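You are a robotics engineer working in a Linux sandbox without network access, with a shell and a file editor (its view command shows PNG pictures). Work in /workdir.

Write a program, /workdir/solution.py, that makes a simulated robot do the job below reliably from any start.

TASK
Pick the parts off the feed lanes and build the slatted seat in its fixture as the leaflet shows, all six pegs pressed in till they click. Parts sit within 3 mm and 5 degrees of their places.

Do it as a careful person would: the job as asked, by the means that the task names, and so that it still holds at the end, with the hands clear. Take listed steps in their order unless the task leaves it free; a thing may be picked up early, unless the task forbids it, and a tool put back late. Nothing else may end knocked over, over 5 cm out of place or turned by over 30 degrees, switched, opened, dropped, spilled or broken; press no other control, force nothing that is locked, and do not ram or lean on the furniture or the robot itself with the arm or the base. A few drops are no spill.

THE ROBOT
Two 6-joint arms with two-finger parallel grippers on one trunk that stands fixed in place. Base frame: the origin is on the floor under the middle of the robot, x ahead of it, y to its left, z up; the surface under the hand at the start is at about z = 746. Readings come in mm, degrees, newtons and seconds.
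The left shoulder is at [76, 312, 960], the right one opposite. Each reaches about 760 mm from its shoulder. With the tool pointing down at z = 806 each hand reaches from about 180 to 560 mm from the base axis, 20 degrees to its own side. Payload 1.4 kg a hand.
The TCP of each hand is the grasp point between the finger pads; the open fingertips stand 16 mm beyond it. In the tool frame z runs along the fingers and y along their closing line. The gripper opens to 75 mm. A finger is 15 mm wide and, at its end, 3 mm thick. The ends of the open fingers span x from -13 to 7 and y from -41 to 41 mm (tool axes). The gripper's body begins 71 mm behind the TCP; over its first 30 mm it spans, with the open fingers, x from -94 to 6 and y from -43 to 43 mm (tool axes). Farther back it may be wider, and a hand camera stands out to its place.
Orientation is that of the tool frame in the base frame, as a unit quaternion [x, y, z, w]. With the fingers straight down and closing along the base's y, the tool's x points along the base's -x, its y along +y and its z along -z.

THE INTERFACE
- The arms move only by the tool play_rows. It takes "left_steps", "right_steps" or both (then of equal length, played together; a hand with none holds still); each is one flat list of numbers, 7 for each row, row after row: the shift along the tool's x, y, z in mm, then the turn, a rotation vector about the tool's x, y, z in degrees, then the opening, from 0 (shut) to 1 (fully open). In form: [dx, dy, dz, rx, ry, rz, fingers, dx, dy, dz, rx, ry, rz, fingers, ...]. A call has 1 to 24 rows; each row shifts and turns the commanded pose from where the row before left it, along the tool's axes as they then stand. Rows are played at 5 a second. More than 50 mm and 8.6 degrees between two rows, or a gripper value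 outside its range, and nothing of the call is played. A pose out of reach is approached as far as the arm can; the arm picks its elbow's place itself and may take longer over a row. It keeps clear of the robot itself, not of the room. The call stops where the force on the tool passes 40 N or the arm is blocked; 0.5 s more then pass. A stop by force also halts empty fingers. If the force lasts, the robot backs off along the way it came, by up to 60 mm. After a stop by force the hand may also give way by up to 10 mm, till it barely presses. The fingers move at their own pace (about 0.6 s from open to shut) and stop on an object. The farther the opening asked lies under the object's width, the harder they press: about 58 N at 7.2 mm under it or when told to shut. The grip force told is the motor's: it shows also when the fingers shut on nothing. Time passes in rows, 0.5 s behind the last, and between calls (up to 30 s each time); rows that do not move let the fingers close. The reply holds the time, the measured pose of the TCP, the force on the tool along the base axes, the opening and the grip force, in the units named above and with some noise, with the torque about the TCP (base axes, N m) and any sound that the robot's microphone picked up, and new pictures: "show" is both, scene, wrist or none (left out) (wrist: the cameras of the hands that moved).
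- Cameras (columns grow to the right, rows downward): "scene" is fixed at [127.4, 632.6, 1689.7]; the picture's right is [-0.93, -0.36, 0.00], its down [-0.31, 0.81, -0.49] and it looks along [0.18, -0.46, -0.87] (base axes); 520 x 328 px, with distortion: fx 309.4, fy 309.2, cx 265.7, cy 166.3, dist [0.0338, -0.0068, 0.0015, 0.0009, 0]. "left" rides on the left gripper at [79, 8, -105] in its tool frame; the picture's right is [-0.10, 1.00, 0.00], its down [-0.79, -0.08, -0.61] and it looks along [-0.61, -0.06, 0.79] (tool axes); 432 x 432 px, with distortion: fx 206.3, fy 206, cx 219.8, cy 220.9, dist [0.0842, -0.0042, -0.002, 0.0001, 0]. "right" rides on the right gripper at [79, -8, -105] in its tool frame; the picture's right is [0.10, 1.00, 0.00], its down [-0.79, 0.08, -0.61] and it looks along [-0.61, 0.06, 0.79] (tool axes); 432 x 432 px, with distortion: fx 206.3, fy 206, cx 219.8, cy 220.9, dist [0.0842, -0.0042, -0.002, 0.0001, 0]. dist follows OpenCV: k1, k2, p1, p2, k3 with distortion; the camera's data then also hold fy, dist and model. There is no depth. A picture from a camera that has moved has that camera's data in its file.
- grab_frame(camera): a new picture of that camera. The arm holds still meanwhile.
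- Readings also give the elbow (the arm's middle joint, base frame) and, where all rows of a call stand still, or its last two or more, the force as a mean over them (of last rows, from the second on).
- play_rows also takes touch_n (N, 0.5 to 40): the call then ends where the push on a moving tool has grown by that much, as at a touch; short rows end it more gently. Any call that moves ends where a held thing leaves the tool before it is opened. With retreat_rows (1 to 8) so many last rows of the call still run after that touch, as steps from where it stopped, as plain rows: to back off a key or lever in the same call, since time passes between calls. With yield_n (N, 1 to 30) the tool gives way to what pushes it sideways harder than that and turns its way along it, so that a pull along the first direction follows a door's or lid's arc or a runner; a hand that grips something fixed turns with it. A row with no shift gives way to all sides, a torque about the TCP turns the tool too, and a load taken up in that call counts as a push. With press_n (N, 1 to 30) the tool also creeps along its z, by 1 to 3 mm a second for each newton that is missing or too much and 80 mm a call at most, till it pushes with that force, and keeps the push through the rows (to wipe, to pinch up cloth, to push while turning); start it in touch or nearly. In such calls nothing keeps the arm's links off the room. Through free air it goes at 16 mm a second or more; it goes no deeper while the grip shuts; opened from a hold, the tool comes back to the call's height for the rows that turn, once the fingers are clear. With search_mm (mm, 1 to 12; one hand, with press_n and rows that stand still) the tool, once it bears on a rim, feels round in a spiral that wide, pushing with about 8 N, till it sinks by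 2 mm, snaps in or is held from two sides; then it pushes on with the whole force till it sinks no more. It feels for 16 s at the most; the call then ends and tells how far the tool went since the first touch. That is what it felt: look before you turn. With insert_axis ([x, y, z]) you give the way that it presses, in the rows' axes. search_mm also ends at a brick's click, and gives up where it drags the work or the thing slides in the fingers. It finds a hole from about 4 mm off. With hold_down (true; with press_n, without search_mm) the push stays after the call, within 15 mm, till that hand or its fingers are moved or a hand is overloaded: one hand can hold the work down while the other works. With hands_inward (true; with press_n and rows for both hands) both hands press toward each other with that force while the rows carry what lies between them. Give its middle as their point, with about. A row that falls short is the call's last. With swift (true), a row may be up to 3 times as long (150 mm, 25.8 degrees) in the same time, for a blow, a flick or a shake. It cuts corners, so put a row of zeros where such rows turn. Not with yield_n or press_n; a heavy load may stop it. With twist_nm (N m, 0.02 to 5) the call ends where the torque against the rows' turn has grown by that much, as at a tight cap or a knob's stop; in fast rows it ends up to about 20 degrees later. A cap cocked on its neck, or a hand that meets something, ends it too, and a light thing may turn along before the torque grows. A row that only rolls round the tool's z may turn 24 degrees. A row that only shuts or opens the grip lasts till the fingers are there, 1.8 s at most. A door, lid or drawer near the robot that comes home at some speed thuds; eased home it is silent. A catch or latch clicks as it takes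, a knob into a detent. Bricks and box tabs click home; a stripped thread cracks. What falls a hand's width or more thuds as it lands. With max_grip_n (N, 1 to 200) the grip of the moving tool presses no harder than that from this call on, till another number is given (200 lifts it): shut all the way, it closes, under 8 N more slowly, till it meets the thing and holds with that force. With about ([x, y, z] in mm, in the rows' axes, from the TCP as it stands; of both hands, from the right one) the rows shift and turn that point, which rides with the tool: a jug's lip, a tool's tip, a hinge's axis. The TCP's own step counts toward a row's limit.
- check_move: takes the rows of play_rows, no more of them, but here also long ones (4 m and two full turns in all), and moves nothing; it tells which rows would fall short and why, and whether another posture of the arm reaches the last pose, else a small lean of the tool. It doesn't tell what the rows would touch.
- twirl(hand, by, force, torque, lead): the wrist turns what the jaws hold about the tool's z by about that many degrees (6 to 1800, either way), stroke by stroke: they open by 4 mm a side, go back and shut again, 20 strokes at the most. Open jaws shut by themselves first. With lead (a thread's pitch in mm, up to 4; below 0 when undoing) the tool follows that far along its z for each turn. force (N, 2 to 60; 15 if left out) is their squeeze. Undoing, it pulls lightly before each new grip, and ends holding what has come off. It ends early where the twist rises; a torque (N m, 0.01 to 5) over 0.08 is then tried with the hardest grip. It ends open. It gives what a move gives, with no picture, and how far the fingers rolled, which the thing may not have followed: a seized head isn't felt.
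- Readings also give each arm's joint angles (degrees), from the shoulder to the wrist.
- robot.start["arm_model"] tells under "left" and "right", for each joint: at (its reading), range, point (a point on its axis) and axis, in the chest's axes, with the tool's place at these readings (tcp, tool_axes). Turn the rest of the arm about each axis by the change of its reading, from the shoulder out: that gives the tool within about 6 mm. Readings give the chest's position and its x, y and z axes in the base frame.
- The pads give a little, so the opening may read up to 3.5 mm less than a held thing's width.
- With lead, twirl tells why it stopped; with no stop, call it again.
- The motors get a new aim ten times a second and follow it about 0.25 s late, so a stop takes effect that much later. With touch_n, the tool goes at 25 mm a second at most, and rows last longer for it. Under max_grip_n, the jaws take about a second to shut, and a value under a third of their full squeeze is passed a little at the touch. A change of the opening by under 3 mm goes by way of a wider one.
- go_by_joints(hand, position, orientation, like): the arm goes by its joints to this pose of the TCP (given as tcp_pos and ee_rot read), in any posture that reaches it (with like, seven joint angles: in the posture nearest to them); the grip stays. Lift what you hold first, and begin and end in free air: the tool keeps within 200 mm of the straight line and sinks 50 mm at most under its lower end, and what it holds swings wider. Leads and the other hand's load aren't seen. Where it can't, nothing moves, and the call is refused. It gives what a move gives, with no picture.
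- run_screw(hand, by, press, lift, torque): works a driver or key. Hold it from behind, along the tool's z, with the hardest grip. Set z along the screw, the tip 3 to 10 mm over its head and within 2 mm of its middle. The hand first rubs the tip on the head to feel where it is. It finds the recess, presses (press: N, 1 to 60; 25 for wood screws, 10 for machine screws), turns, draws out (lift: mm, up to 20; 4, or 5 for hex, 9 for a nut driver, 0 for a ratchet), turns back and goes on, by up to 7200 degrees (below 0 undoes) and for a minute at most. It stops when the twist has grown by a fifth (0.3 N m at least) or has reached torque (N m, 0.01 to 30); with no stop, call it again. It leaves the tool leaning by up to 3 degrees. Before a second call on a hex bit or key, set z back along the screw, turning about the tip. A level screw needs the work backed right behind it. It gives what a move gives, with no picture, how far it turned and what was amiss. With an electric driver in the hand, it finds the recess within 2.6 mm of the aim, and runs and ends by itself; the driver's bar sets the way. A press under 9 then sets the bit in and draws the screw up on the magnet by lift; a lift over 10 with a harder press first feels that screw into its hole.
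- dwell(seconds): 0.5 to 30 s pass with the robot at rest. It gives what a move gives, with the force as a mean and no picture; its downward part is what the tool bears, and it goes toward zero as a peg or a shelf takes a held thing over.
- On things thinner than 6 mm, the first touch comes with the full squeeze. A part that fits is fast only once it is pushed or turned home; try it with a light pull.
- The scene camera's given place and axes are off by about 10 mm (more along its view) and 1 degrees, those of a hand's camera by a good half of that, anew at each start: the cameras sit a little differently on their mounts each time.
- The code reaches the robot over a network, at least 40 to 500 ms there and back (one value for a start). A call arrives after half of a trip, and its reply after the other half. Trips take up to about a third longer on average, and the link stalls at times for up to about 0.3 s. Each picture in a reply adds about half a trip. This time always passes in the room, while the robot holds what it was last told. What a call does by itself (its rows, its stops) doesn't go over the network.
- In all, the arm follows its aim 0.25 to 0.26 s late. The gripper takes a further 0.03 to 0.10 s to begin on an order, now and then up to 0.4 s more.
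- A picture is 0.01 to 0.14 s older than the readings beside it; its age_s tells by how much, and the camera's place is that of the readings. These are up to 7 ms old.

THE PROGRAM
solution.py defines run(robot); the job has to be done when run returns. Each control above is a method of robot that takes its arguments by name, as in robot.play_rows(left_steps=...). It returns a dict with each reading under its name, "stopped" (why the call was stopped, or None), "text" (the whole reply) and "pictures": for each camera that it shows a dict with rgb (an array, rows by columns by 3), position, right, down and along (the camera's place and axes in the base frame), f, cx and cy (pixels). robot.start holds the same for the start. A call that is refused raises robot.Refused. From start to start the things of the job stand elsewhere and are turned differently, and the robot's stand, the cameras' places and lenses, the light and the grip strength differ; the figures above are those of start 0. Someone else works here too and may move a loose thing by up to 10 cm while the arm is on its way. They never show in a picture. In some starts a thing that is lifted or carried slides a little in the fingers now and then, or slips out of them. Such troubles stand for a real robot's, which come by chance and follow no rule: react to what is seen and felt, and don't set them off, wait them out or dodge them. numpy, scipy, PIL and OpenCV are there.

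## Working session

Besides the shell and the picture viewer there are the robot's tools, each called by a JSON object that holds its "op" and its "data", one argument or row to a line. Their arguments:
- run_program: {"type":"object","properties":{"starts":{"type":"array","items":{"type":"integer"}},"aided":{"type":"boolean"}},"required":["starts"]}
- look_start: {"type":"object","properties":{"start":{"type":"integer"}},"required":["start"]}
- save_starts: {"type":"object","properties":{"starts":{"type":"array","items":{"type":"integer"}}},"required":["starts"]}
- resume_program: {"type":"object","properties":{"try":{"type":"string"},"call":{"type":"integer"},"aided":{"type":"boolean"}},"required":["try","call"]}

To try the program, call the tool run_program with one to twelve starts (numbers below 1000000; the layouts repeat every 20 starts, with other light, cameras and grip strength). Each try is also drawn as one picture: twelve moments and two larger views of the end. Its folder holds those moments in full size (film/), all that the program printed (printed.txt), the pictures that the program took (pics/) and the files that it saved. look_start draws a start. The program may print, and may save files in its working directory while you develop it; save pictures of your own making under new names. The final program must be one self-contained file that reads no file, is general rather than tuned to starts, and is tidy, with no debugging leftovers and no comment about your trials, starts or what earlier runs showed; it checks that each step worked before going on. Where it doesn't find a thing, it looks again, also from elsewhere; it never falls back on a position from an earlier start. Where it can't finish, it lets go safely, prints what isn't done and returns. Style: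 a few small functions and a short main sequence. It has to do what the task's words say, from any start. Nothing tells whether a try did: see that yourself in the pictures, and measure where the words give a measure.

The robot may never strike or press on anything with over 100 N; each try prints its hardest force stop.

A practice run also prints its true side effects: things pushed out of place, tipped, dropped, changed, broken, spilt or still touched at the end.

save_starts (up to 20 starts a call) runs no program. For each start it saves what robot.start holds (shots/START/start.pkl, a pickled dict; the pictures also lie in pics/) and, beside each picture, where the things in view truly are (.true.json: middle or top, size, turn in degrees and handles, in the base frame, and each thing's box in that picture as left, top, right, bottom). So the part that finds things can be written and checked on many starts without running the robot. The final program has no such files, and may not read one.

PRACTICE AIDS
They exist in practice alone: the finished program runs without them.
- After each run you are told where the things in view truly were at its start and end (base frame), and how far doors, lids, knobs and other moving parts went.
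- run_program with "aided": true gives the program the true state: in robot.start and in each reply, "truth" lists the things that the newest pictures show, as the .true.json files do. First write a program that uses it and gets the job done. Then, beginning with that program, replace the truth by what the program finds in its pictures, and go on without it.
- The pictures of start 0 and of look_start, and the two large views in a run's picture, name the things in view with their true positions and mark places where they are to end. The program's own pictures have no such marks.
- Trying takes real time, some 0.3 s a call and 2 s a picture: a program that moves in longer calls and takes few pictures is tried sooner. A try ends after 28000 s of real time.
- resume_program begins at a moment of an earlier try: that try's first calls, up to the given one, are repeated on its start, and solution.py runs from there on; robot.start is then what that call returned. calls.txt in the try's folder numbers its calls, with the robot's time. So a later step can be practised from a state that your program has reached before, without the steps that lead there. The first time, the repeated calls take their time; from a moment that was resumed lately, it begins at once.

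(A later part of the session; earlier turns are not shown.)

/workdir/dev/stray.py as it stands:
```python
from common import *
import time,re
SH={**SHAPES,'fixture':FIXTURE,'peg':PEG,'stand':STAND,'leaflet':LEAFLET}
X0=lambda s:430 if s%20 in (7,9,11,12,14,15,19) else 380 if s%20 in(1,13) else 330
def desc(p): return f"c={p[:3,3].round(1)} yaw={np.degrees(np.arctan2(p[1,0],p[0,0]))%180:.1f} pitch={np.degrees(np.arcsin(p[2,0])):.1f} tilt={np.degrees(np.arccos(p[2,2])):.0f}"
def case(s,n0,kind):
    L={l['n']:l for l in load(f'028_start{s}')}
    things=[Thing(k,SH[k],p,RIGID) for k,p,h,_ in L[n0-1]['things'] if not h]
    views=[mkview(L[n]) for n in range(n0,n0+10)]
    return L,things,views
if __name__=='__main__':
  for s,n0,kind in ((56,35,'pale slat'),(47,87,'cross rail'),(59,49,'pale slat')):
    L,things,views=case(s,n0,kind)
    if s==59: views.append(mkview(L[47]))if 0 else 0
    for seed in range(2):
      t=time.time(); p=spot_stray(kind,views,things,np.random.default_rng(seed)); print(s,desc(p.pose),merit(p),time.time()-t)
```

```bash
cd /workdir; cat src/c_arm.py src/y_main.py src/z_debug.py src/x_t32.txt src/x_t31.txt
```

```text
# ---------------------------------------------------------------- the arms

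JOINT_RANGE = np.array([[-148, 173], [-88, 118], [22, 175], [-88, 88], [2, 178], [-118, 118]], float)
LINK_MASSES = ((1, (0, 0, 130), 1.3), (2, (-50, 0, 120), 0.9), (3, (0, 0, 40), 0.4), (4, (0, 0, 20), 0.35),
               (5, (8, 0, 70), 0.7))


def joint_axes(side):
    return np.array([(0, 0, -side), (0, 1, 0), (0, 1, 0), (0, 1, 0), (-side, 0, 0), (0, 0, -side)], float)


def link_frames(side, joints):
    """The frame behind each joint and last that of the tool, in the robot's base frame."""
    links = ((60, 300 * side, 960), (20, 0, 0), (0, 0, 264), (-60, 0, 245), (0, 0, 73.7), (0, 0, 0))
    turns = joint_axes(side) * (joints - [0, 0, 0, 0, 90, 0])[..., None]
    steps = poses(np.concatenate([np.broadcast_to(links, turns.shape), turns], -1))
    return list(itertools.accumulate([*np.moveaxis(steps, -3, 0), pose(44, 0, 166.5)], np.matmul))


def solve_joints(side, tools):
    """The joint angles for tool poses in the base frame; beyond reach, the elbow's leaves its range."""
    x, z = tools[..., :3, 0], tools[..., :3, 2]
    wrist = tools[..., :3, 3] - 166.5 * z - 44 * x - [60, 300 * side, 960]
    yaw, out = np.arctan2(wrist[..., 1], wrist[..., 0]), unit(wrist * [1, 1, 0])
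    across = np.cross([0, 0, 1], out)
    pitch = np.arctan2(dot(z, out), z[..., 2]) % (2 * np.pi)
    r, h = dot(wrist, out) - 20 - 73.7 * np.sin(pitch), wrist[..., 2] - 73.7 * np.cos(pitch)
    bend = np.arccos(np.clip((r * r + h * h - 264 ** 2 - 252.2 ** 2) / (2 * 264 * 252.2), -1, 1))
    shoulder = np.arctan2(r, h) - np.arctan2(252.2 * np.sin(bend), 264 + 252.2 * np.cos(bend))
    elbow, unrolled = bend + np.arctan2(60, 245), unit(np.cross(across, z))
    roll = np.arctan2(dot(x, np.cross(z, unrolled)), dot(x, unrolled))
    lean = np.pi / 2 + side * np.arcsin(np.clip(dot(z, across), -1, 1))
    return np.degrees(np.stack([-side * yaw, shoulder, elbow, pitch - shoulder - elbow, lean, -side * roll], -1))


def trunk_gap(readings, opening):
    """How far the hand keeps from the space round the arms' platform, which the robot does not let it enter."""
    sides = [(x, max(opening / 2 + 20.5, 36), -57) for x in (3, -91)] + [(-90, 36, -136), (0, opening / 2 + 3.5, 0)]
    points = apply(readings, [*sides, *np.multiply(sides, [1, -1, 1]), (94, 0, -126)])
    return np.maximum(points[..., 0] - 170, points[..., 2] - 877).min(-1)


def gravity_torques(side, joints):
    frames = np.array(link_frames(side, joints)[:6])
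    axes, moments = np.einsum("jab,jb->ja", frames[:, :3, :3], joint_axes(side)), np.zeros((6, 3))
    for link, centre, mass in LINK_MASSES:
        moments[:link + 1] += (apply(frames[link], centre) - frames[:link + 1, :3, 3]) * mass * 9.81e-3
    return moments[:, 0] * axes[:, 1] - moments[:, 1] * axes[:, 0]


class Calibration:
    """A Kalman filter for where an arm's camera truly is at given joint readings.

    Its state: the base's shift and turn, the joints' offsets, their flex under the arm's weight, the
    camera's shift on its mount, and a rest that only holds near the last posture.
    """
    REST = np.array([1.0, 1.0, 1.0, 0.25, 0.25, 0.25])

    def __init__(self, side, mount):
        self.side, self.mount, self.base, self.joints = side, mount, np.eye(4), np.zeros(6)
        self.state = np.r_[np.zeros(10), 0, 0.03, 0, 0.85, 1.8, 0, np.zeros(12)]
        self.cov = spread(15, 15, 4, 3, 1, 1, 2, 2, 2, 4, 0.01, 0.12, 0.2, 0.4, 0.6, 0.01,
                          1.5, 1.5, 1.5, 0.5, 0.5, 0.5, *self.REST)

    def camera(self, joints, state=None, torques=None):
        s = self.state if state is None else state
        torques = gravity_torques(self.side, joints) if torques is None else torques
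        tool = link_frames(self.side, joints + s[4:10] + s[10:16] * torques)[-1]
        return pose(*s[:3], rz=s[3]) @ self.base @ tool @ self.mount @ pose(*s[16:22] + s[22:])

    def joints_for(self, tools):
        """Roughly the joint readings at which the tool truly has these poses."""
        s = self.state
        tools = inv(pose(*s[:3], rz=s[3]) @ self.base) @ tools @ self.mount @ inv(self.mount @ pose(*s[16:22]))
        return solve_joints(self.side, tools) - s[4:10] - s[10:16] * [0, 11, 5, 0, 0, 0]

    def predict(self, joints):
        """The camera's pose and covariance."""
        keep = 0.9 * np.exp(-norm(joints - self.joints) / 30)
        fade = np.r_[np.ones(22), [keep] * 6]
        self.state, self.joints = self.state * fade, joints
        self.cov = self.cov * np.outer(fade, fade) + spread(*np.zeros(22), *self.REST) * (1 - keep ** 2)
        torques = gravity_torques(self.side, joints)
        self.guess = self.camera(joints, None, torques)
        self.slope = np.array([twist(inv(self.guess) @ self.camera(joints, self.state + 0.01 * axis, torques))
                               for axis in np.eye(28)]).T / 0.01
        return self.guess, self.slope @ self.cov @ self.slope.T

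    def update(self, view):
        before = self.slope @ self.cov @ self.slope.T
        gain = self.cov @ self.slope.T @ inv(before)
        self.state = self.state + gain @ twist(inv(self.guess) @ view.pose)
        self.cov = self.cov - gain @ (before - view.cov) @ gain.T


def told_camera(picture):
    axes = np.array([picture["right"], picture["down"], picture["along"]]).T
    return pose(*picture["position"], *Rotation.from_matrix(axes).as_rotvec(degrees=True))


class Arm:
    """One arm. Its moves take true tool poses in the world frame."""

    def __init__(self, robot, name):
        self.robot, self.name, self.side = robot, name, 1 if name == "left" else -1
        self.load, self.fingers, self.heard = None, 1.0, ""
        self.read(robot.start)
        self.aim, self.lag = self.reading, np.eye(4)
        self.told_mount = inv(self.reading) @ told_camera(robot.start["pictures"][name])
        self.calibration = Calibration(self.side, self.told_mount)

    def read(self, reply):
        turn = Rotation.from_quat(reply[self.name + "_ee_rot"]).as_rotvec(degrees=True)
        self.reading = pose(*reply[self.name + "_tcp_pos"], *turn)
        self.opening, self.reply = reply[self.name + "_grip_width"], reply
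        self.force = np.array(reply[self.name + "_ft_force"])

    @property
    def joints(self):
        return solve_joints(self.side, self.reading)

    @property
    def mount(self):
        return self.calibration.mount

    def tool(self, joints=None):
        return self.calibration.camera(self.joints if joints is None else joints) @ inv(self.mount)

    def held(self):
        """The pose of the load in the tool's frame."""
        return self.mount @ self.load.pose

    def carried(self):
        """The pose of the load in the world."""
        return self.tool() @ self.held()

    def holding(self, at):
        """The tool pose that puts the load at this pose."""
        return at @ inv(self.held())

    def reading_for(self, goal):
        """The pose that the arm reads when its tool truly is at the goal."""
        reading = inv(self.calibration.base) @ goal
        for _ in range(3):
            joints = solve_joints(self.side, reading)
            reading = link_frames(self.side, joints)[-1] @ inv(self.tool(joints)) @ goal
        return reading

    def slack(self, goals, opening=None):
        """The degrees left to the end of a joint's range at each goal, or with an opening the mm to the trunk if less.

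        Those of a stretched elbow count less, as they give little more reach.
        """
        joints = self.calibration.joints_for(goals)
        slack = np.minimum(joints - JOINT_RANGE[:, 0], JOINT_RANGE[:, 1] - joints).min(-1)
        slack = np.minimum(slack, 0.45 * (joints[..., 2] - JOINT_RANGE[2, 0]))
        return np.minimum(slack, trunk_gap(link_frames(self.side, joints)[-1], opening)) if opening else slack

    def within_reach(self, goal):
        """The goal, with the tool leaning outward as far as the arm needs it to."""
        out = goal[:3, 3] - apply(self.calibration.base, [60, 300 * self.side, 0])
        axis, leans = np.cross(out, [0, 0, 1]) / norm(out[:2]), []
        for angle in range(0, 46, 3):
            leans.append(about(goal[:3, 3], pose(0, 0, 0, *axis * angle)) @ goal)
            if self.slack(leans[-1]) > 4:
                break
        return max(leans, key=self.slack)

    def off_trunk(self, aim):
        """The aim, with the hand leaning away from the trunk as far as it has to."""
        leans = about(aim[:3, 3], poses(grid(*[[0]] * 4, range(16), [0]))) @ aim
        return leans[np.minimum(trunk_gap(leans, max(self.opening, 75 * self.fingers)), 3).argmax()]

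    def play(self, path, wait=0, free=True, **options):
        """Play a path of readings. In free air the arm's present lag behind its aim is made up for."""
        if free:
            self.lag = inv(self.reading) @ self.aim
        rows = []
        for point in path:
            point = self.off_trunk(point @ self.lag)
            step = twist(inv(self.aim) @ point)
            count = int(max(norm(step[:3]) / 45, norm(step[3:]) / 8)) + 1
            points = [between(self.aim, point, k / count) for k in range(count + 1)]
            rows += [[*twist(inv(a) @ b), self.fingers] for a, b in zip(points, points[1:])]
            self.aim = point
        rows += [[0, 0, 0, 0, 0, 0, self.fingers]] * wait
        for k in range(0, len(rows), 24):
            steps = {self.name + "_steps": [float(v) for row in rows[k:k + 24] for v in row]}
            self.read(self.robot.play_rows(**steps, **options))
            self.heard += self.reply["text"]
            stopped = self.reply["stopped"] or "out of reach" in self.reply["text"]
            if stopped:
                self.aim, self.lag = self.reading, np.eye(4)
            if self.load and self.opening < 4:
                kind, self.load = self.load.kind, None
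                raise Failed(f"the {kind} slipped out of the fingers")
            if stopped:
                return False
        return True

    def move(self, *goals, speed=30, **options):
        """Go through the goals in straight lines, at that many mm a row."""
        path, last = [], self.reading
        for goal in map(self.reading_for, goals):
            count = int(norm(goal[:3, 3] - last[:3, 3]) / speed) + 1
            path += [between(last, goal, (k + 1) / count) for k in range(count)]
            last = goal
        return self.play(path, **options)

    def press(self, *goals, speed=3, **options):
        """Aim through goals that lie beyond what the tool touches: the soft joints turn that into a push."""
        path, last = [], self.aim @ inv(self.lag)
        for goal in map(self.reading_for, goals):
            step = twist(inv(last) @ goal)
            count = int(max(norm(step[:3]), 1.5 * norm(step[3:])) / speed) + 1
            path += [between(last, goal, (k + 1) / count) for k in range(count)]
            last = goal
        return self.play(path, free=False, **options)

    def relax(self):
        self.press(self.tool(), speed=6)

    def swing(self, goal):
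        """Go to the goal by the joints, starting and stopping softly. The shoulder lifts where the load would hang low."""
        change = solve_joints(self.side, self.reading_for(goal)) - self.joints
        count = int(max(abs(change[:3]).max() / 4, abs(change).max() / 6)) + 2
        shares = (1 - np.cos(np.linspace(0, np.pi, count + 1)[1:])) / 2
        path = self.joints + change * shares[:, None]
        for joints in path if self.load else ():
            while apply(self.tool(joints) @ self.held(), self.load.shape.corners)[:, 2].min() < 88:
                joints[1] -= 0.5
        return self.play(link_frames(self.side, path)[-1])

    def settle(self, goal, within, most=15):
        """Move to the goal, and on in small steps against the joints' friction until the readings agree."""
        for k, share in enumerate((1, 0.7, *[0.45] * 8)):
            miss = twist(inv(self.tool()) @ goal)
            if norm(miss * [1, 1, 1, 1.5, 1.5, 1.5]) < within + 0.25 * k or not self.move(between(self.tool(), goal, share)):
                break
        print("    settled", k, twist(inv(self.tool()) @ goal)) #D
        if norm((goal - self.tool())[:3, 3]) > most:
            raise Failed(f"the {self.name} hand did not get to its place")

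    def grip(self, opening, **options):
        wait = 2 + int(abs(opening / 75 - self.fingers) * 4)
        self.fingers = min(opening / 75, 1.0)
        self.play([], wait=wait, free=False, **options)

    def picture(self):
        """A picture taken once the arm is at rest."""
        for _ in range(4):
            picture, before = self.robot.grab_frame(camera=self.name)["pictures"][self.name], self.reading
            self.reading = told_camera(picture) @ inv(self.told_mount)
            if norm((self.reading - before)[:3, 3]) < 2:
                break
            print("  moved", twist(inv(before) @ self.reading)) #D
        return picture

    def view(self, picture=None, joints=None):
        view = View(picture or self.picture(), *self.calibration.predict(self.joints if joints is None else joints))
        view.mask_hand(self.mount, self.opening)
        return view


# ---------------------------------------------------------------- the job

def in_the_way(cell):
    """The loose pegs that lie where the seat is to be."""
    return [peg for peg in cell.all("peg") if (abs(apply(peg.pose, PEG_POINTS)[:, :2]) < 149).all(1).any()]


def next_step(cell):
    """Do the next thing that the leaflet asks for."""
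    if cell.unclicked():
        return press_peg(cell, cell.unclicked()[0])
    kind = next(kind for kind in SLOTS if cell.free_slots(kind))
    _save(cell, kind) #D
    if not cell.all(kind):
        raise Failed(f"no {kind} was found")
    if kind == "peg":
        return fit_peg(cell)
    if in_the_way(cell):
        return move_peg(cell, in_the_way(cell)[0])
    return fit_part(cell, kind)


def let_go(cell, arm):
    """Put down what the arm holds, and take the open hand clear."""
    if arm.load:
        (put_down_peg if arm.load.kind == "peg" else put_down_part)(cell, arm)
    elif not arm.fingers:
        arm.grip(max(arm.opening + 10, PEG_OPENING))
    park(arm)


def left_to_do(cell):
    places = [f"place a {kind}" for kind in SLOTS for _ in cell.free_slots(kind)]
    return places + ["click a peg home"] * (len(cell.free_slots("peg")) + len(cell.unclicked()))


def assemble(cell):
    """Build the seat step by step. At first and after a setback, free the hands and look for whatever is missing."""
    under_way = False
    while left_to_do(cell) and cell.setbacks < 9:
        before = len(left_to_do(cell))
        try:
            if not under_way:
                scene = cell.busy.tool()
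                for arm in cell.arms:
                    let_go(cell, arm)
                take_stock(cell, scene)
            next_step(cell)
            under_way = True
        except (Failed, cell.robot.Refused) as failure:
            print(f"Setback: {failure}.")
            _save(cell, "setback") #D
            under_way = False
        cell.setbacks = 0 if len(left_to_do(cell)) < before else cell.setbacks + 1


def withdraw(cell, arm):
    """Take the hand clear at the end, with its fingers open."""
    try:
        let_go(cell, arm)
    except (Failed, cell.robot.Refused):
        arm.load = None
        arm.grip(75)
        arm.move(arm.within_reach(raised(arm.tool(), 80)))


def run(robot):
    cell = Cell(robot)
    try:
        for arm in cell.arms:
            make_way(cell, arm)
            calibrate(cell, arm)
        assemble(cell)
    except (Failed, robot.Refused) as failure:
        print(f"Stopped: {failure}.")
    for arm in cell.arms:
        withdraw(cell, arm)
    undone = ", ".join(left_to_do(cell))
    print(f"Not done: {undone}." if undone else "Done: the seat is built and all pegs are home.")


import pickle as _pk, traceback as _tb
_LOG = []
import time as _tm
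_T0 = _tm.time()
import builtins as _bi
_TXT = open('trace.txt', 'w')
def print(*a, **k):
    _bi.print(*a, file=_TXT, flush=True)
    if str(a[0]).startswith(('RESULT', 'Traceback', 'Not', 'Done', 'Setback', 'Stopped')): _bi.print(*a)
_N = [0]
np.set_printoptions(suppress=True, linewidth=200, precision=2)
def _draw(view, things, sc=2):
    im = cv2.resize(view.rgb[..., ::-1].astype('u1'), None, fx=sc, fy=sc, interpolation=cv2.INTER_CUBIC)
    for th in things:
        keep = th.support, th.samples
        m = match(view, th, things, 1)
        th.support, th.samples = keep
        if m:
            for p, z, w in zip(view.project(apply(view.seen_from(th), m[0])), m[1], m[3]):
                cv2.circle(im, tuple((((p + .5) * sc - .5) * 16).astype(int)), 14, (0, 200, 0) if w > 0 and norm(p - z) < .9 else (0, 0, 255), -1, cv2.LINE_AA, 4)
    return im
_look = Cell.look
def _look2(self, arm, *a, **k):
    view = _look(self, arm, *a, **k)
    _N[0] += 1
    ths = self.things() + [arm.load] * bool(arm.load)
    print(f"  look{_N[0]} {arm.name} t={arm.reply['t']} rt={_tm.time() - _T0:.0f} cpu={_tm.process_time():.0f} c={_C[0]} innov", twist(inv(arm.calibration.guess) @ view.pose).round(1), ' '.join(f"{t.kind[:2]}{'*' if t.held else ''}{t.support:.2f}/{t.samples}" for t in ths if t.samples > 5))
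    cv2.imwrite(f'look{_N[0]:03d}.jpg', _draw(view, ths))
    _LOG.append(dict(n=_N[0], arm=arm.name, joints=arm.calibration.joints, opening=arm.opening, pose=view.pose, cov=view.cov, call=_C[0], png=cv2.imencode('.png', view.rgb.astype('u1'))[1], mount=arm.mount, lens=view.lens, dist=view.dist, guess=arm.calibration.guess,
                     things=[(t.kind, t.pose, t.held, t.support) for t in ths], truth=getattr(self.robot, 'truth', None)))
    return view
Cell.look = _look2
_C = [0]
class _Spy:
    def __init__(s, robot): s._r = robot; s.start = robot.start; s.Refused = robot.Refused; s.truth = robot.start.get('truth')
    def __getattr__(s, n):
        def f(**k):
            r = getattr(s._r, n)(**k); _C[0] += 1
            if r.get('truth'): s.truth = r['truth']
            extra = [l for l in r['text'].split('\n') if n != 'grab_frame' and not l.startswith(('t:', 'left_', 'right_', 'chest', 'left joints', 'right joints', 'pictures', 'stops so far'))]
            if extra: print(f'  [call {_C[0]} t={r.get("t")}]', ' | '.join(extra))
            return r
        return f
_run = run
def run(robot):
    try:
        globals().get('_main', _run)(_Spy(robot))
    except _Stop:
        print('RESULT time limit')
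    except Exception:
        print(_tb.format_exc())
    _pk.dump(_LOG, open('log.pkl', 'wb'))


def _thing_out(t):
    return t and dict(kind=t.kind, pose=t.pose, cov=t.cov, held=t.held, support=t.support, samples=t.samples, clicked=t.clicked)
def _thing_in(d):
    if not d: return None
    t = Thing(d['kind'], {**SHAPES, 'fixture': FIXTURE, 'peg': PEG, 'stand': STAND, 'leaflet': globals().get('LEAFLET')}[d['kind']], d['pose'], d['cov'], d['held'])
    t.support, t.samples, t.clicked = d['support'], d['samples'], d.get('clicked', False)
    return t
def _save(cell, tag):
    st = dict(call=_C[0], tag=tag, arms=[dict(name=a.name, told_mount=a.told_mount, fingers=a.fingers, aim=a.aim, lag=a.lag, load=_thing_out(a.load), cal=dict(a.calibration.__dict__)) for a in cell.arms],
              lists={k: [_thing_out(t) for t in v] for k, v in cell.__dict__.items() if isinstance(v, list) and k not in ('arms', 'rests')}, rests=cell.rests)
    _pk.dump(st, open(f'state{_C[0]:04d}.pkl', 'wb'))
    print(f'== checkpoint {_C[0]} {tag} rt={_tm.time() - _T0:.0f}')
    if tag in SLOTS and _tm.time() - _T0 > _LIMIT: raise _Stop()
def _restore(robot, st):
    _init = Arm.__init__
    def init(self, robot, name):
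        d = [a for a in st['arms'] if a['name'] == name][0]
        self.robot, self.name, self.side = robot, name, 1 if name == 'left' else -1
        self.load, self.fingers, self.heard, self.lag = _thing_in(d['load']), d['fingers'], '', d['lag']
        self.read(robot.start); self.told_mount = d['told_mount']
        self.aim = d['aim'] if d['aim'] is not None else self.reading @ self.lag
        self.calibration = Calibration(self.side, d['cal']['mount']); self.calibration.__dict__.update(d['cal'])
    Arm.__init__ = init
    cell = Cell(robot)
    Arm.__init__ = _init
    for k, v in st['lists'].items(): setattr(cell, k, [_thing_in(t) for t in v])
    cell.rests = st.get('rests', [])
    _C[0] = st['call']
    return cell


class _Stop(Exception): pass
_LIMIT, _DROPS, _SEARCH = 1e9, {}, False
_LAY = np.array([[258, 474, 966, 318, -101, 967], [355, 230, 967, 290, -415, 965], [233, 493, 1013, 317, -102, 967], [245, 482, 1016, 318, -99, 967], [283, 177, 1006, 260, -80, 996], [352, 308, 967, 297, -401, 963], [255, 472, 966, 308, -128, 967], [337, 204, 967, 309, -123, 994], [301, 256, 991, 291, -417, 966], [275, 448, 966, 250, -478, 965], [289, 165, 1020, 304, -139, 967], [230, 494, 988, 288, -425, 1005], [250, 476, 966, 272, -447, 1012], [244, 483, 965, 315, -109, 967], [275, 450, 1010, 300, -148, 967], [294, 157, 1013, 315, -110, 967], [317, 237, 967, 259, -82, 1015], [326, 220, 967, 278, -442, 965], [320, 93, 967, 334, -210, 967], [297, 152, 967, 271, -450, 1012]])
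def _layout(cell):
    s = cell.robot.start
    return int(norm(_LAY - [*s['left_tcp_pos'], *s['right_tcp_pos']], axis=1).argmin())
def _true(cell, part):
    o = np.array([10 * round(-cell.arms[0].calibration.base[0, 3] / 50 + 0.4) * 5 - 20, 50, 750])
    T = [t for t in cell.robot.truth or [] if 'centre' in t and t.get('size', [0])[0] > 250 and t['size'][1] < 50]
    if not T: return ''
    t = min(T, key=lambda t: norm(t['centre'] - o - part.pose[:3, 3]))
    return f"true {t['centre'] - o} yaw {t.get('yaw')} tilt {t.get('tilt')}"
_TRIED = set()
def _variant(cell):
    n = len(cell.placed)
    first = n not in _TRIED; _TRIED.add(n)
    return _SEARCH and first and (n + _layout(cell)) % 3 == 0
def _search(arm, slot):
    for k in range(3):
        arm.play([], wait=2, free=False, press_n=12, search_mm=4, insert_axis=(-arm.tool()[2, :3]).tolist())
        print('searched', seat_miss(arm, slot), f'rt={_tm.time() - _T0:.0f}')
        if seat_miss(arm, slot)[2] < 2: break
_DROPPED = set()
def _trouble(cell, arm, slot):
    n = len(cell.placed) + 1
    share = _DROPS.get((_layout(cell), n))
    if share is None or n in _DROPPED: return
    _DROPPED.add(n)
    here = arm.tool()
    arm.move(arm.within_reach(raised(here, max(CARRY - here[2, 3], 0))))
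    goal = arm.holding(slot)
    if arm.load.kind == 'peg': goal = arm.holding(slot @ TURNS)[awkwardness(arm, arm.holding(raised(slot, 10) @ TURNS), 26, cell.things()).argmin()]
    change = solve_joints(arm.side, arm.reading_for(arm.within_reach(raised(goal, CARRY - goal[2, 3])))) - arm.joints
    path = [link_frames(arm.side, arm.joints + change * s)[-1] for s in np.linspace(0, 1, 21)[1:]]
    k = int(share * 20)
    arm.play(path[:k])
    kind, arm.load, arm.fingers = arm.load.kind, None, 1.0
    arm.play(path[k:k + 3], wait=2)
    arm.grip(0)
    raise Failed(f'practice drop of the {kind}')

_LIMIT = 6500

_LIMIT = 6800
_DROPS = {(14, 14): .5, (15, 14): .9, (9, 13): .15}
```

```bash
cd /workdir; diff src_bak7/g_pegs.py src/g_pegs.py; cat src/b_see.py
```

```text
24a25,26
> ON_TABLE, IN_HOLE = spread(3, 3, 0.4, 0.4, 0.4, 0.01), spread(0.3, 0.3, 2, 0.5, 0.5, 0.01)
> SINKS = poses(grid([0], [0], range(-20, 13, 2), *[[0]] * 3))
54a57,69
> def look_at_peg(cell, arm, peg):
>     """Look at a peg from near by, and make sure that it is still there. One in a hole may have sunk."""
>     before, cov = peg.pose, peg.cov
>     view = cell.look(arm, (5, 4, 3, 2, 1.5, 1))
>     if peg in cell.placed and peg.support < 0.7:
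>         refind(view, peg, before @ SINKS, cov, cell.things(peg))
>         view = cell.look(arm)
>     print("peg at", twist(peg.pose), merit(peg)) #D
>     if peg.samples > 25 and peg.support < 0.4 or head_missing(view, peg, cell.things(peg)):
>         cell.forget(peg)
>         raise Failed("a peg is no longer where it was seen")
> 
> 
64,68c79
<         view = cell.look(arm, (5, 4, 3, 2, 1.5, 1))
<         print("peg at", twist(peg.pose), merit(peg)) #D
<         if peg in cell.loose and (peg.samples > 25 and peg.support < 0.4 or head_missing(view, peg, cell.things(peg))):
<             cell.forget(peg)
<             raise Failed("a peg is no longer where it was seen")
---
>         look_at_peg(cell, arm, peg)
80c91,96
<     close_on_peg(cell, arm, peg, grip, PEG_SPREAD)
---
>     """Take a loose peg. If the pads meet it aslant, it swings about halfway into line with them."""
>     head = peg.pose[:3, 3]
>     stands = peg.pose[2, 2] > 0.98 and abs(head[2] - TABLE - 40) < 4 and room(head, cell.things(peg)) > 11.5
>     if stands:
>         peg.pose = pose(*head[:2], TABLE + 40)
>     close_on_peg(cell, arm, peg, grip, ON_TABLE if stands else PEG_SPREAD)
83,84c99,101
<     lift(cell, arm, peg, held, (1, 0.5, 1, 3, 3, 1))
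<     print("in hand", twist(arm.held() @ grip), merit(arm.load)) #D
---
>     swing = np.degrees(np.cross(held[:3, 2], unit(held[:3, 2] * [1, 0.5, 1])))
>     lift(cell, arm, peg, about(held[:3, 3], pose(0, 0, 0, *swing)) @ held, (0.7, 0.5, 0.7, 3, 1, 1))
>     print("in hand", twist(arm.held() @ grip), merit(arm.load), stands) #D
95,105c112,126
<     """Bring the held peg over its hole, feel it in as far as the fingers allow, and let go of it."""
<     for attempt in range(3):
<         costs = awkwardness(arm, arm.holding(raised(slot, 10) @ TURNS), 26, cell.things())
<         turn = TURNS[(costs + attempt * cell.doubt(len(TURNS))).argmin()]
<         at = lambda height: arm.holding(raised(true_hole(cell, slot), height) @ turn)
<         believed = lambda: twist(inv(true_hole(cell, slot) @ turn) @ arm.carried()) #D
<         travel(arm, at(70))
<         for height in (70, 48):
<             arm.settle(arm.within_reach(at(height)), 2)
<             check_load(cell, arm)
<         arm.settle(at(40), 0.7)
---
>     """Push the held peg into its hole as far as it goes with ease, and let go of it.
> 
>     What the camera shows least well is how far off the tip is, so further tries are made nearer and farther.
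>     """
>     costs = awkwardness(arm, arm.holding(raised(slot, 10) @ TURNS), 26, cell.things())
>     turn = TURNS[(costs + cell.doubt(len(TURNS))).argmin()]
>     at = lambda height: arm.holding(raised(true_hole(cell, slot), height) @ turn)
>     believed = lambda: twist(inv(true_hole(cell, slot) @ turn) @ arm.carried()) #D
>     travel(arm, at(70))
>     arm.settle(arm.within_reach(at(70)), 2)
>     check_load(cell, arm)
>     for farther in (0, 1.5, -1.5, 3, -3):
>         arm.settle(arm.within_reach(at(48)), 2)
>         shift = pose(*farther * unit((check_load(cell, arm) - arm.tool() @ arm.mount)[:3, 3] * [1, 1, 0]))
>         arm.settle(shift @ at(40), 0.7)
109,114c130,136
<         arm.play([], wait=2, free=False, press_n=15, search_mm=6, insert_axis=(-arm.tool()[2, :3]).tolist())
<         clicked = "snap" in arm.heard
<         height = (arm.carried() - slot)[2, 3]
<         print("felt", believed(), arm.force, clicked) #D
<         if clicked or max((check_load(cell, arm) - slot)[2, 3], height) < 29:
<             release(arm, cell.placed, 45).clicked = clicked
---
>         arm.press(shift @ at(0), speed=4)
>         print("pushed", believed(), arm.force) #D
>         arm.relax()
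>         miss = (check_load(cell, arm) - true_hole(cell, slot))[:3, 3]
>         print("felt", believed(), arm.force, miss) #D
>         if miss[2] < 29 and norm(miss[:2]) < 8 or "snap" in arm.heard:
>             release(arm, cell.placed, 45).clicked = "snap" in arm.heard
117c139
<         arm.move(raised(arm.tool(), 50 - height), speed=6)
---
>         arm.move(raised(arm.tool(), 48 - miss[2]), speed=6)
132c154
<         close_on_peg(cell, arm, peg, TURNS[turn] @ TIP_GRIPS[lean], spread(0.3, 0.3, 2, 0.5, 0.5, 0.01))
---
>         close_on_peg(cell, arm, peg, TURNS[turn] @ TIP_GRIPS[lean], IN_HOLE)
139c161
<         peg.pose, peg.cov = pose(*slot[:2, 3], max(peg.pose[2, 3], slot[2, 3])), spread(0.3, 0.3, 2, 0.5, 0.5, 0.01)
---
>         peg.pose, peg.cov = pose(*slot[:2, 3], max(peg.pose[2, 3], slot[2, 3])), IN_HOLE
157c179
<     return spots, costs + 10 * (spots[:, 2, 2] < 0.9)
---
>     return spots, costs
161c183
<     """Put the held peg where its head can be taken with ease."""
---
>     """Put the held peg where its head can be taken with ease: upright, if its pose in the hand is well seen."""
162a185
>     costs += (10 if merit(arm.load) > 0.56 else -10) * (spots[:, 2, 2] < 0.9)


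# ---------------------------------------------------------------- seeing

class Thing:
    """A shape with a pose and its covariance. The pose of a held thing is kept in the camera's frame."""

    def __init__(self, kind, shape, at, cov, held=False, support=0.0, samples=0):
        self.kind, self.shape, self.pose, self.cov, self.held = kind, shape, at, cov, held
        self.support, self.samples, self.matched, self.clicked = support, samples, 0, False


class View:
    """A picture, with the pose of its camera in the world and that pose's covariance.

    Colours are balanced on the grey gripper, which fills the middle of the picture's lower edge.
    """

    def __init__(self, picture, camera, cov):
        self.rgb, self.pose, self.cov = picture["rgb"].astype(np.float32), camera, cov
        self.lens = np.array([[picture["f"], 0, picture["cx"]], [0, picture["fy"], picture["cy"]], [0, 0, 1]])
        self.dist = np.array(picture["dist"], float)
        self.smooth = cv2.GaussianBlur(self.rgb, (0, 0), 0.6)
        self.clear = np.zeros(self.rgb.shape[:2], np.float32)
        self.clear[4:-4, 4:-4] = 1
        red, green, blue = np.moveaxis(self.smooth / unit(self.rgb[-30:, 150:-150].mean((0, 1))) / 3 ** 0.5, 2, 0)
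        self.redness = cv2.GaussianBlur((red - green) / (red + green + 20), (0, 0), 1.5).astype(np.float32)
        self.warm = cv2.blur((red - blue) / (red + blue + 20), (3, 3)) > 0.06

    def project(self, points):
        """Pixels of points given in the camera's frame."""
        depth = np.maximum(points[..., 2], 1)
        x, y = points[..., 0] / depth, points[..., 1] / depth
        r2, (k1, k2, p1, p2) = np.minimum(x * x + y * y, 4), self.dist[:4]
        scale = 1 + k1 * r2 + k2 * r2 * r2
        x, y = x * scale + 2 * p1 * x * y + p2 * (r2 + 2 * x * x), y * scale + p1 * (r2 + 2 * y * y) + 2 * p2 * x * y
        return np.stack([x, y], -1) * np.diag(self.lens)[:2] + self.lens[:2, 2]

    def pixels(self, points):
        return self.project(apply(inv(self.pose), points))

    def rays(self, pixels):
        flat = cv2.undistortPoints(np.vstack([[0.0, 0.0], pixels])[:, None], self.lens, self.dist)[1:, 0]
        return np.c_[flat, np.ones(len(flat))] @ self.pose[:3, :3].T

    def on_level(self, pixels, height):
        rays, eye = self.rays(pixels), self.pose[:3, 3]
        return eye + rays * (height - eye[2]) / rays[:, 2:]

    def mask_hand(self, mount, opening):
        outline = lambda points: np.round(self.project(apply(inv(mount), points))).astype(np.int32)
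        for side in (-1, 1):
            edge = np.vstack([FINGER_ROOT[:1], FINGER_OUTSIDE, FINGER_TIP[::-1], FINGER_BACK, FINGER_ROOT[2:]])
            cv2.fillPoly(self.clear, [outline(finger_line(edge, opening, side))], 0)
        root = outline([[7, y, -52] for y in (-70, 0, 70)])
        cv2.fillPoly(self.clear, [np.vstack([root, [[root[2, 0], 999], [root[0, 0], 999]]]).astype(np.int32)], 0)
        self.clear = cv2.erode(self.clear, np.ones((5, 5)))

    def seen_from(self, thing):
        return thing.pose if thing.held else inv(self.pose) @ thing.pose


def sample(image, pixels):
    pixels = pixels.astype(np.float32)
    flat = pixels.reshape(pixels.shape[0], -1, 2)
    out = cv2.remap(image, flat[..., 0], flat[..., 1], cv2.INTER_LINEAR)
    return out.reshape(pixels.shape[:-1] + image.shape[2:])


def project_edges(view, shape, places, pick=slice(None)):
    """For each place of the shape before the camera: its edge samples, their pixels, outward normals and weights."""
    turn, shift = places[:, :3, :3], places[:, None, :3, 3]
    along, one, two, corner = shape.along[pick], shape.one[pick], shape.two[pick], (shape.one + shape.two)[pick]
    sight = unit(-shift @ turn - shape.points[pick])
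    least, most = np.sort([dot(sight, one), dot(sight, two)], axis=0)
    contour = (least < 0) & (most > 0.08) | ~corner.any(1)
    crease = (least > 0.15) & (corner[:, 2] > 0 if shape.bright else True)
    aside = unit(np.cross(along, sight))
    aside *= np.where(dot(aside, corner) < 0, -1, 1)[..., None]
    points = shape.points[pick] + shape.fillet[pick, None] * (np.where(crease[..., None], unit(corner), aside) - corner)
    at = lambda p: apply(places, p)
    pixels = view.project(at(points))
    step, outward = (view.project(at(points + way)) - pixels for way in (0.5 * along, corner * [0.3, 0.3, 0]))
    normal = unit(step)[..., ::-1] * [1, -1]
    normal *= np.where(dot(outward, normal) < 0, -1, 1)[..., None]
    in_sight = (norm(step, axis=-1) > 0.1) & (at(points)[..., 2] > 15) & (sample(view.clear, pixels) > 0.9)
    return points, pixels, normal, (contour + 0.6 * crease) * in_sight


def rate(view, shape, places, blur, most=160):
    """How well the picture's edges agree with the shape at each of these places before the camera."""
    image = cv2.GaussianBlur(np.sqrt(view.rgb + 10), (0, 0), blur)
    gx, gy = (cv2.Sobel(image, -1, *order) * blur for order in ((1, 0), (0, 1)))
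    pick = np.random.default_rng(0).permutation(len(shape.points))[:most * 3]
    scores = []
    for chunk in np.array_split(places, len(places) // 400 + 1):
        _, pixels, normal, weight = project_edges(view, shape, chunk, pick)
        x, y, nx, ny = sample(gx, pixels), sample(gy, pixels), normal[..., :1], normal[..., 1:]
        across, along = x * nx + y * ny, norm(x * ny - y * nx, axis=-1)
        across = np.maximum(-across.sum(-1), 0) / 3 ** 0.5 if shape.bright else norm(across, axis=-1)
        scores.append(((np.sqrt(across) - np.sqrt(along)) * weight).sum(1) / (weight.sum(1) + 0.08 * len(pick)))
    return np.concatenate(scores)


def find_edges(view, shape, pixels, normal, reach):
    """The offset along each normal to the likeliest edge in the picture, and that edge's strength."""
    steps = np.arange(-int(2.5 * reach + 1.5) - 0.5, int(2.5 * reach + 1.5) + 0.6, 0.5)
    line = pixels[:, None] + normal[:, None] * steps[:, None]
    profile = sum(sample(view.smooth, line + k * normal[:, None, ::-1] * [1, -1]) for k in (-1, 0, 1)) / 3
    slope, steps = profile[:, 2:] - profile[:, :-2], steps[2:-2]
    slope = np.maximum(-slope.mean(2), 0) if shape.bright else norm(slope, axis=2) / 3 ** 0.5
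    before, here, after = slope[:, :-2], slope[:, 1:-1], slope[:, 2:]
    peak = (here >= before) & (here > after) & (here > (12 if shape.bright else 3.5))
    best = (np.arange(len(here)), (peak * np.sqrt(here) * np.exp(-0.5 * (steps / reach) ** 2)).argmax(1))
    fine = 0.25 * (before - after)[best] / np.minimum((before - 2 * here + after)[best], -1e-6)
    return steps[best[1]] + fine, (here * peak)[best]


def match(view, thing, things, reach):
    """Pair the thing's visible edge samples with edges in the picture."""
    place = view.seen_from(thing)
    points, pixels, normal, weight = (a[0] for a in project_edges(view, thing.shape, place[None]))
    index, lifted = np.flatnonzero(weight), points + thing.shape.fillet[:, None] * (thing.shape.one + thing.shape.two)
    for other in things:
        if len(index) and len(other.shape.boxes):
            back = inv(view.seen_from(other))
            index = index[~hidden(other.shape.boxes, back[:3, 3], apply(back @ place, lifted[index]))]
    thing.samples, thing.support, thing.matched = len(index), 0.0, 0
    if len(index) < 6:
        return None
    offset, strength = find_edges(view, thing.shape, pixels[index], normal[index], reach)
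    met = (strength > 0) & (abs(offset) < 0.9)
    thing.support, thing.matched = np.average(met, weights=weight[index] ** 3), met.sum()
    found = pixels[index] + normal[index] * offset[:, None]
    return points[index], found, normal[index], weight[index] * np.minimum(strength / 20, 1)


def linearise(view, place, points, found, normal):
    """The pixel errors of matched samples, and their derivatives by a twist of the thing."""
    error = lambda p: dot(view.project(apply(place, p)) - found, normal)
    now = error(points)
    by_shift = np.array([error(points + 0.01 * axis) - now for axis in np.eye(3)]).T / 0.01
    return now, np.c_[by_shift, np.radians(np.cross(points, by_shift))]


def fit(view, things, reaches=(3, 2, 1.5, 1, 1), scenery=()):
    """Move the camera and the things, each within its covariance, until their edges lie on the picture's."""
    items = [view, *things]
    first, prior = [inv(item.pose) for item in items], [inv(item.cov) for item in items]
    for reach in reaches:
        matches = [match(view, thing, [*things, *scenery], reach) for thing in things]
        for _ in range(2):
            info, pull = np.zeros((len(items) * 6,) * 2), np.zeros(len(items) * 6)
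            for k, item in enumerate(items):
                own = np.arange(6) + 6 * k
                info[np.ix_(own, own)] += prior[k]
                pull[own] += prior[k] @ twist(first[k] @ item.pose)
                if k and matches[k - 1]:
                    place = view.seen_from(item)
                    error, slope = linearise(view, place, *matches[k - 1][:3])
                    slope = np.c_[-slope @ adjoint(inv(place)) * (not item.held), slope]
                    weight, both = matches[k - 1][3] / (1 + (2 * error / reach) ** 2), np.r_[0:6, own]
                    info[np.ix_(both, both)] += slope.T @ (slope * weight[:, None])
                    pull[both] += slope.T @ (weight * error)
            for item, step in zip(items, -np.linalg.solve(info, pull).reshape(-1, 6)):
                item.pose = item.pose @ pose(*step)
    cov = inv(info)
    for k, item in enumerate(items):
        item.cov = cov[6 * k:6 * k + 6, 6 * k:6 * k + 6]
```

```bash
cd /workdir; ls runs | tail -30; grep -l -i "Refused\|500 s" runs/031*/trace.txt runs/030*/trace.txt runs/031*/printed.txt 2>/dev/null; cat dev/pg2.py; python3 dev/pg2.py 031 | cut -c1-200 | tail -90
```

```text
030_start110
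030_start112
030_start114
030_start116
030_start117
030_start119
031_start204
031_start207
031_start208
031_start209
031_start211
031_start212
031_start213
031_start214
031_start215
031_start216
031_start217
031_start219
032_start301
032_start307
032_start308
032_start309
032_start311
032_start312
032_start313
032_start314
032_start315
032_start316
032_start317
032_start319
from stray import *
import glob
def nums(l): return [float(x) for x in re.findall(r'-?\d+\.?\d*(?:e-?\d+)?',l[l.index('['):])]
rows=[]
for d in sorted(glob.glob(f'/workdir/runs/{sys.argv[1]}_start*')):
    s=int(d.split('start')[1]); o=np.array([X0(s),50,750])
    L={l['n']:l for l in pickle.load(open(d+'/log.pkl','rb'))}; last=None; cur=None
    for line in open(d+'/trace.txt'):
        m=re.match(r'\s*look(\d+)',line)
        if m: last=int(m[1])
        if 'over hole' in line:
            l=L[last]; p=l['pose']@[t for t in l['things'] if t[2]][0][1]; c=apply(p,[0,0,-17.5])
            t=min((t for t in l['truth'] if t['name']=='brown peg'),key=lambda t:norm(t['centre']-o-c))
            e=c-(t['centre']-o); ray=unit(c-l['pose'][:3,3]); h=unit(ray*[1,1,0])
            cur=[s,last,l['arm'][0],np.degrees(np.arccos(-ray[2])),e@ray,e@h,e@np.cross([0,0,1],h),e[2],np.degrees(np.arccos(p[2,2])),t['tilt'],p[0,3],p[1,3],99,0]; rows.append(cur)
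        if cur and 'since the first touch' in line: cur[-2]=nums(line[line.index('touch'):])[2]
        if cur and line.startswith('felt'): cur[-1]=nums(line)[2]; cur=None
pickle.dump(rows,open('/tmp/rows.pkl','wb'))
rows.sort(key=lambda r:r[3])
print('start look arm theta | err ray, horiz, side, z | tilt bel true | x y | sank height')
for r in rows:
    if r[-1]>20 or r[-2]<-15 or r[-2]==99: print(r[0],r[1],r[2],'%.0f | %.1f %.1f %.1f %.1f | %.1f %.0f | %.0f %.0f | %.0f %.0f'%tuple(r[3:]))
A=np.array([r[3:] for r in rows]); ok=(A[:,-1]<20)&(A[:,-2]>-15)&(A[:,-2]<50)
print('direct',ok.sum(),A[ok].mean(0)[:7],A[ok].std(0)[:7]); print('other',(~ok).sum(),A[~ok].mean(0)[:7],A[~ok].std(0)[:7])
start look arm theta | err ray, horiz, side, z | tilt bel true | x y | sank height
216 91 r 38 | 2.1 1.6 -0.3 -1.5 | 0.6 3 | -115 -91 | -22 12
216 100 l 40 | 1.4 0.7 -0.2 -1.2 | 0.2 1 | 1 89 | 99 0
219 127 l 45 | 1.1 0.5 0.1 -1.1 | 0.4 3 | -117 91 | -19 14
213 110 l 47 | 1.6 0.9 0.3 -1.4 | 0.3 3 | -115 89 | -19 15
217 118 l 49 | 0.3 -0.2 -0.2 -0.7 | 0.6 4 | 115 88 | -19 15
217 127 r 50 | 1.2 0.9 -0.2 -0.8 | 0.6 3 | -0 -89 | 99 0
211 132 r 51 | 11.4 8.2 -9.9 -7.9 | 5.7 31 | -119 93 | -18 3
211 129 r 55 | 4.1 2.7 -6.7 -3.3 | 0.1 20 | -115 91 | -1 27
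215 151 r 55 | 1.8 1.2 0.4 -1.4 | 0.4 4 | -117 -90 | -21 13
219 115 l 55 | 2.3 1.6 -0.3 -1.6 | 0.5 3 | 115 90 | -0 31
211 126 r 56 | 3.2 1.7 -4.5 -3.2 | 0.5 14 | -115 90 | -1 29
212 128 l 56 | 1.6 1.4 -0.8 -0.7 | 0.1 3 | -116 88 | -20 13
211 81 l 58 | 3.0 2.2 -0.3 -2.2 | 0.2 4 | 1 89 | -19 13
214 85 l 59 | 2.0 1.5 0.1 -1.4 | 0.3 4 | -116 90 | -0 32
214 141 l 59 | 1.3 0.5 -0.4 -1.7 | 0.2 4 | 115 90 | -21 12
219 136 r 61 | 5.0 4.0 0.4 -3.2 | 0.1 3 | 1 -89 | -21 11
215 115 r 62 | 0.9 0.7 -0.3 -0.5 | 0.1 5 | -116 89 | -11 22
209 112 r 62 | 2.3 1.9 -0.2 -1.3 | 0.1 4 | -117 -88 | -19 15
207 99 r 63 | 2.0 1.3 0.1 -1.8 | 0.6 4 | 0 -89 | 99 0
209 121 l 64 | 3.0 2.3 -0.1 -2.1 | 0.2 4 | 116 88 | -0 32
209 124 l 64 | 3.0 2.5 -0.2 -1.7 | 0.2 5 | 116 90 | -21 13
204 143 l 74 | -0.4 -0.5 -0.1 -0.3 | 0.2 4 | 115 -89 | -18 14
212 137 r 77 | 2.0 1.9 0.2 -1.0 | 0.6 6 | 115 -89 | -1 31
direct 45 [54.96  1.28  0.87  0.02 -0.99  0.29  3.71] [12.98  0.81  0.69  0.36  0.56  0.16  1.05]
other 23 [56.45  2.45  1.72 -1.01 -1.83  0.56  6.04] [9.22 2.23 1.68 2.49 1.53 1.11 6.63]
```

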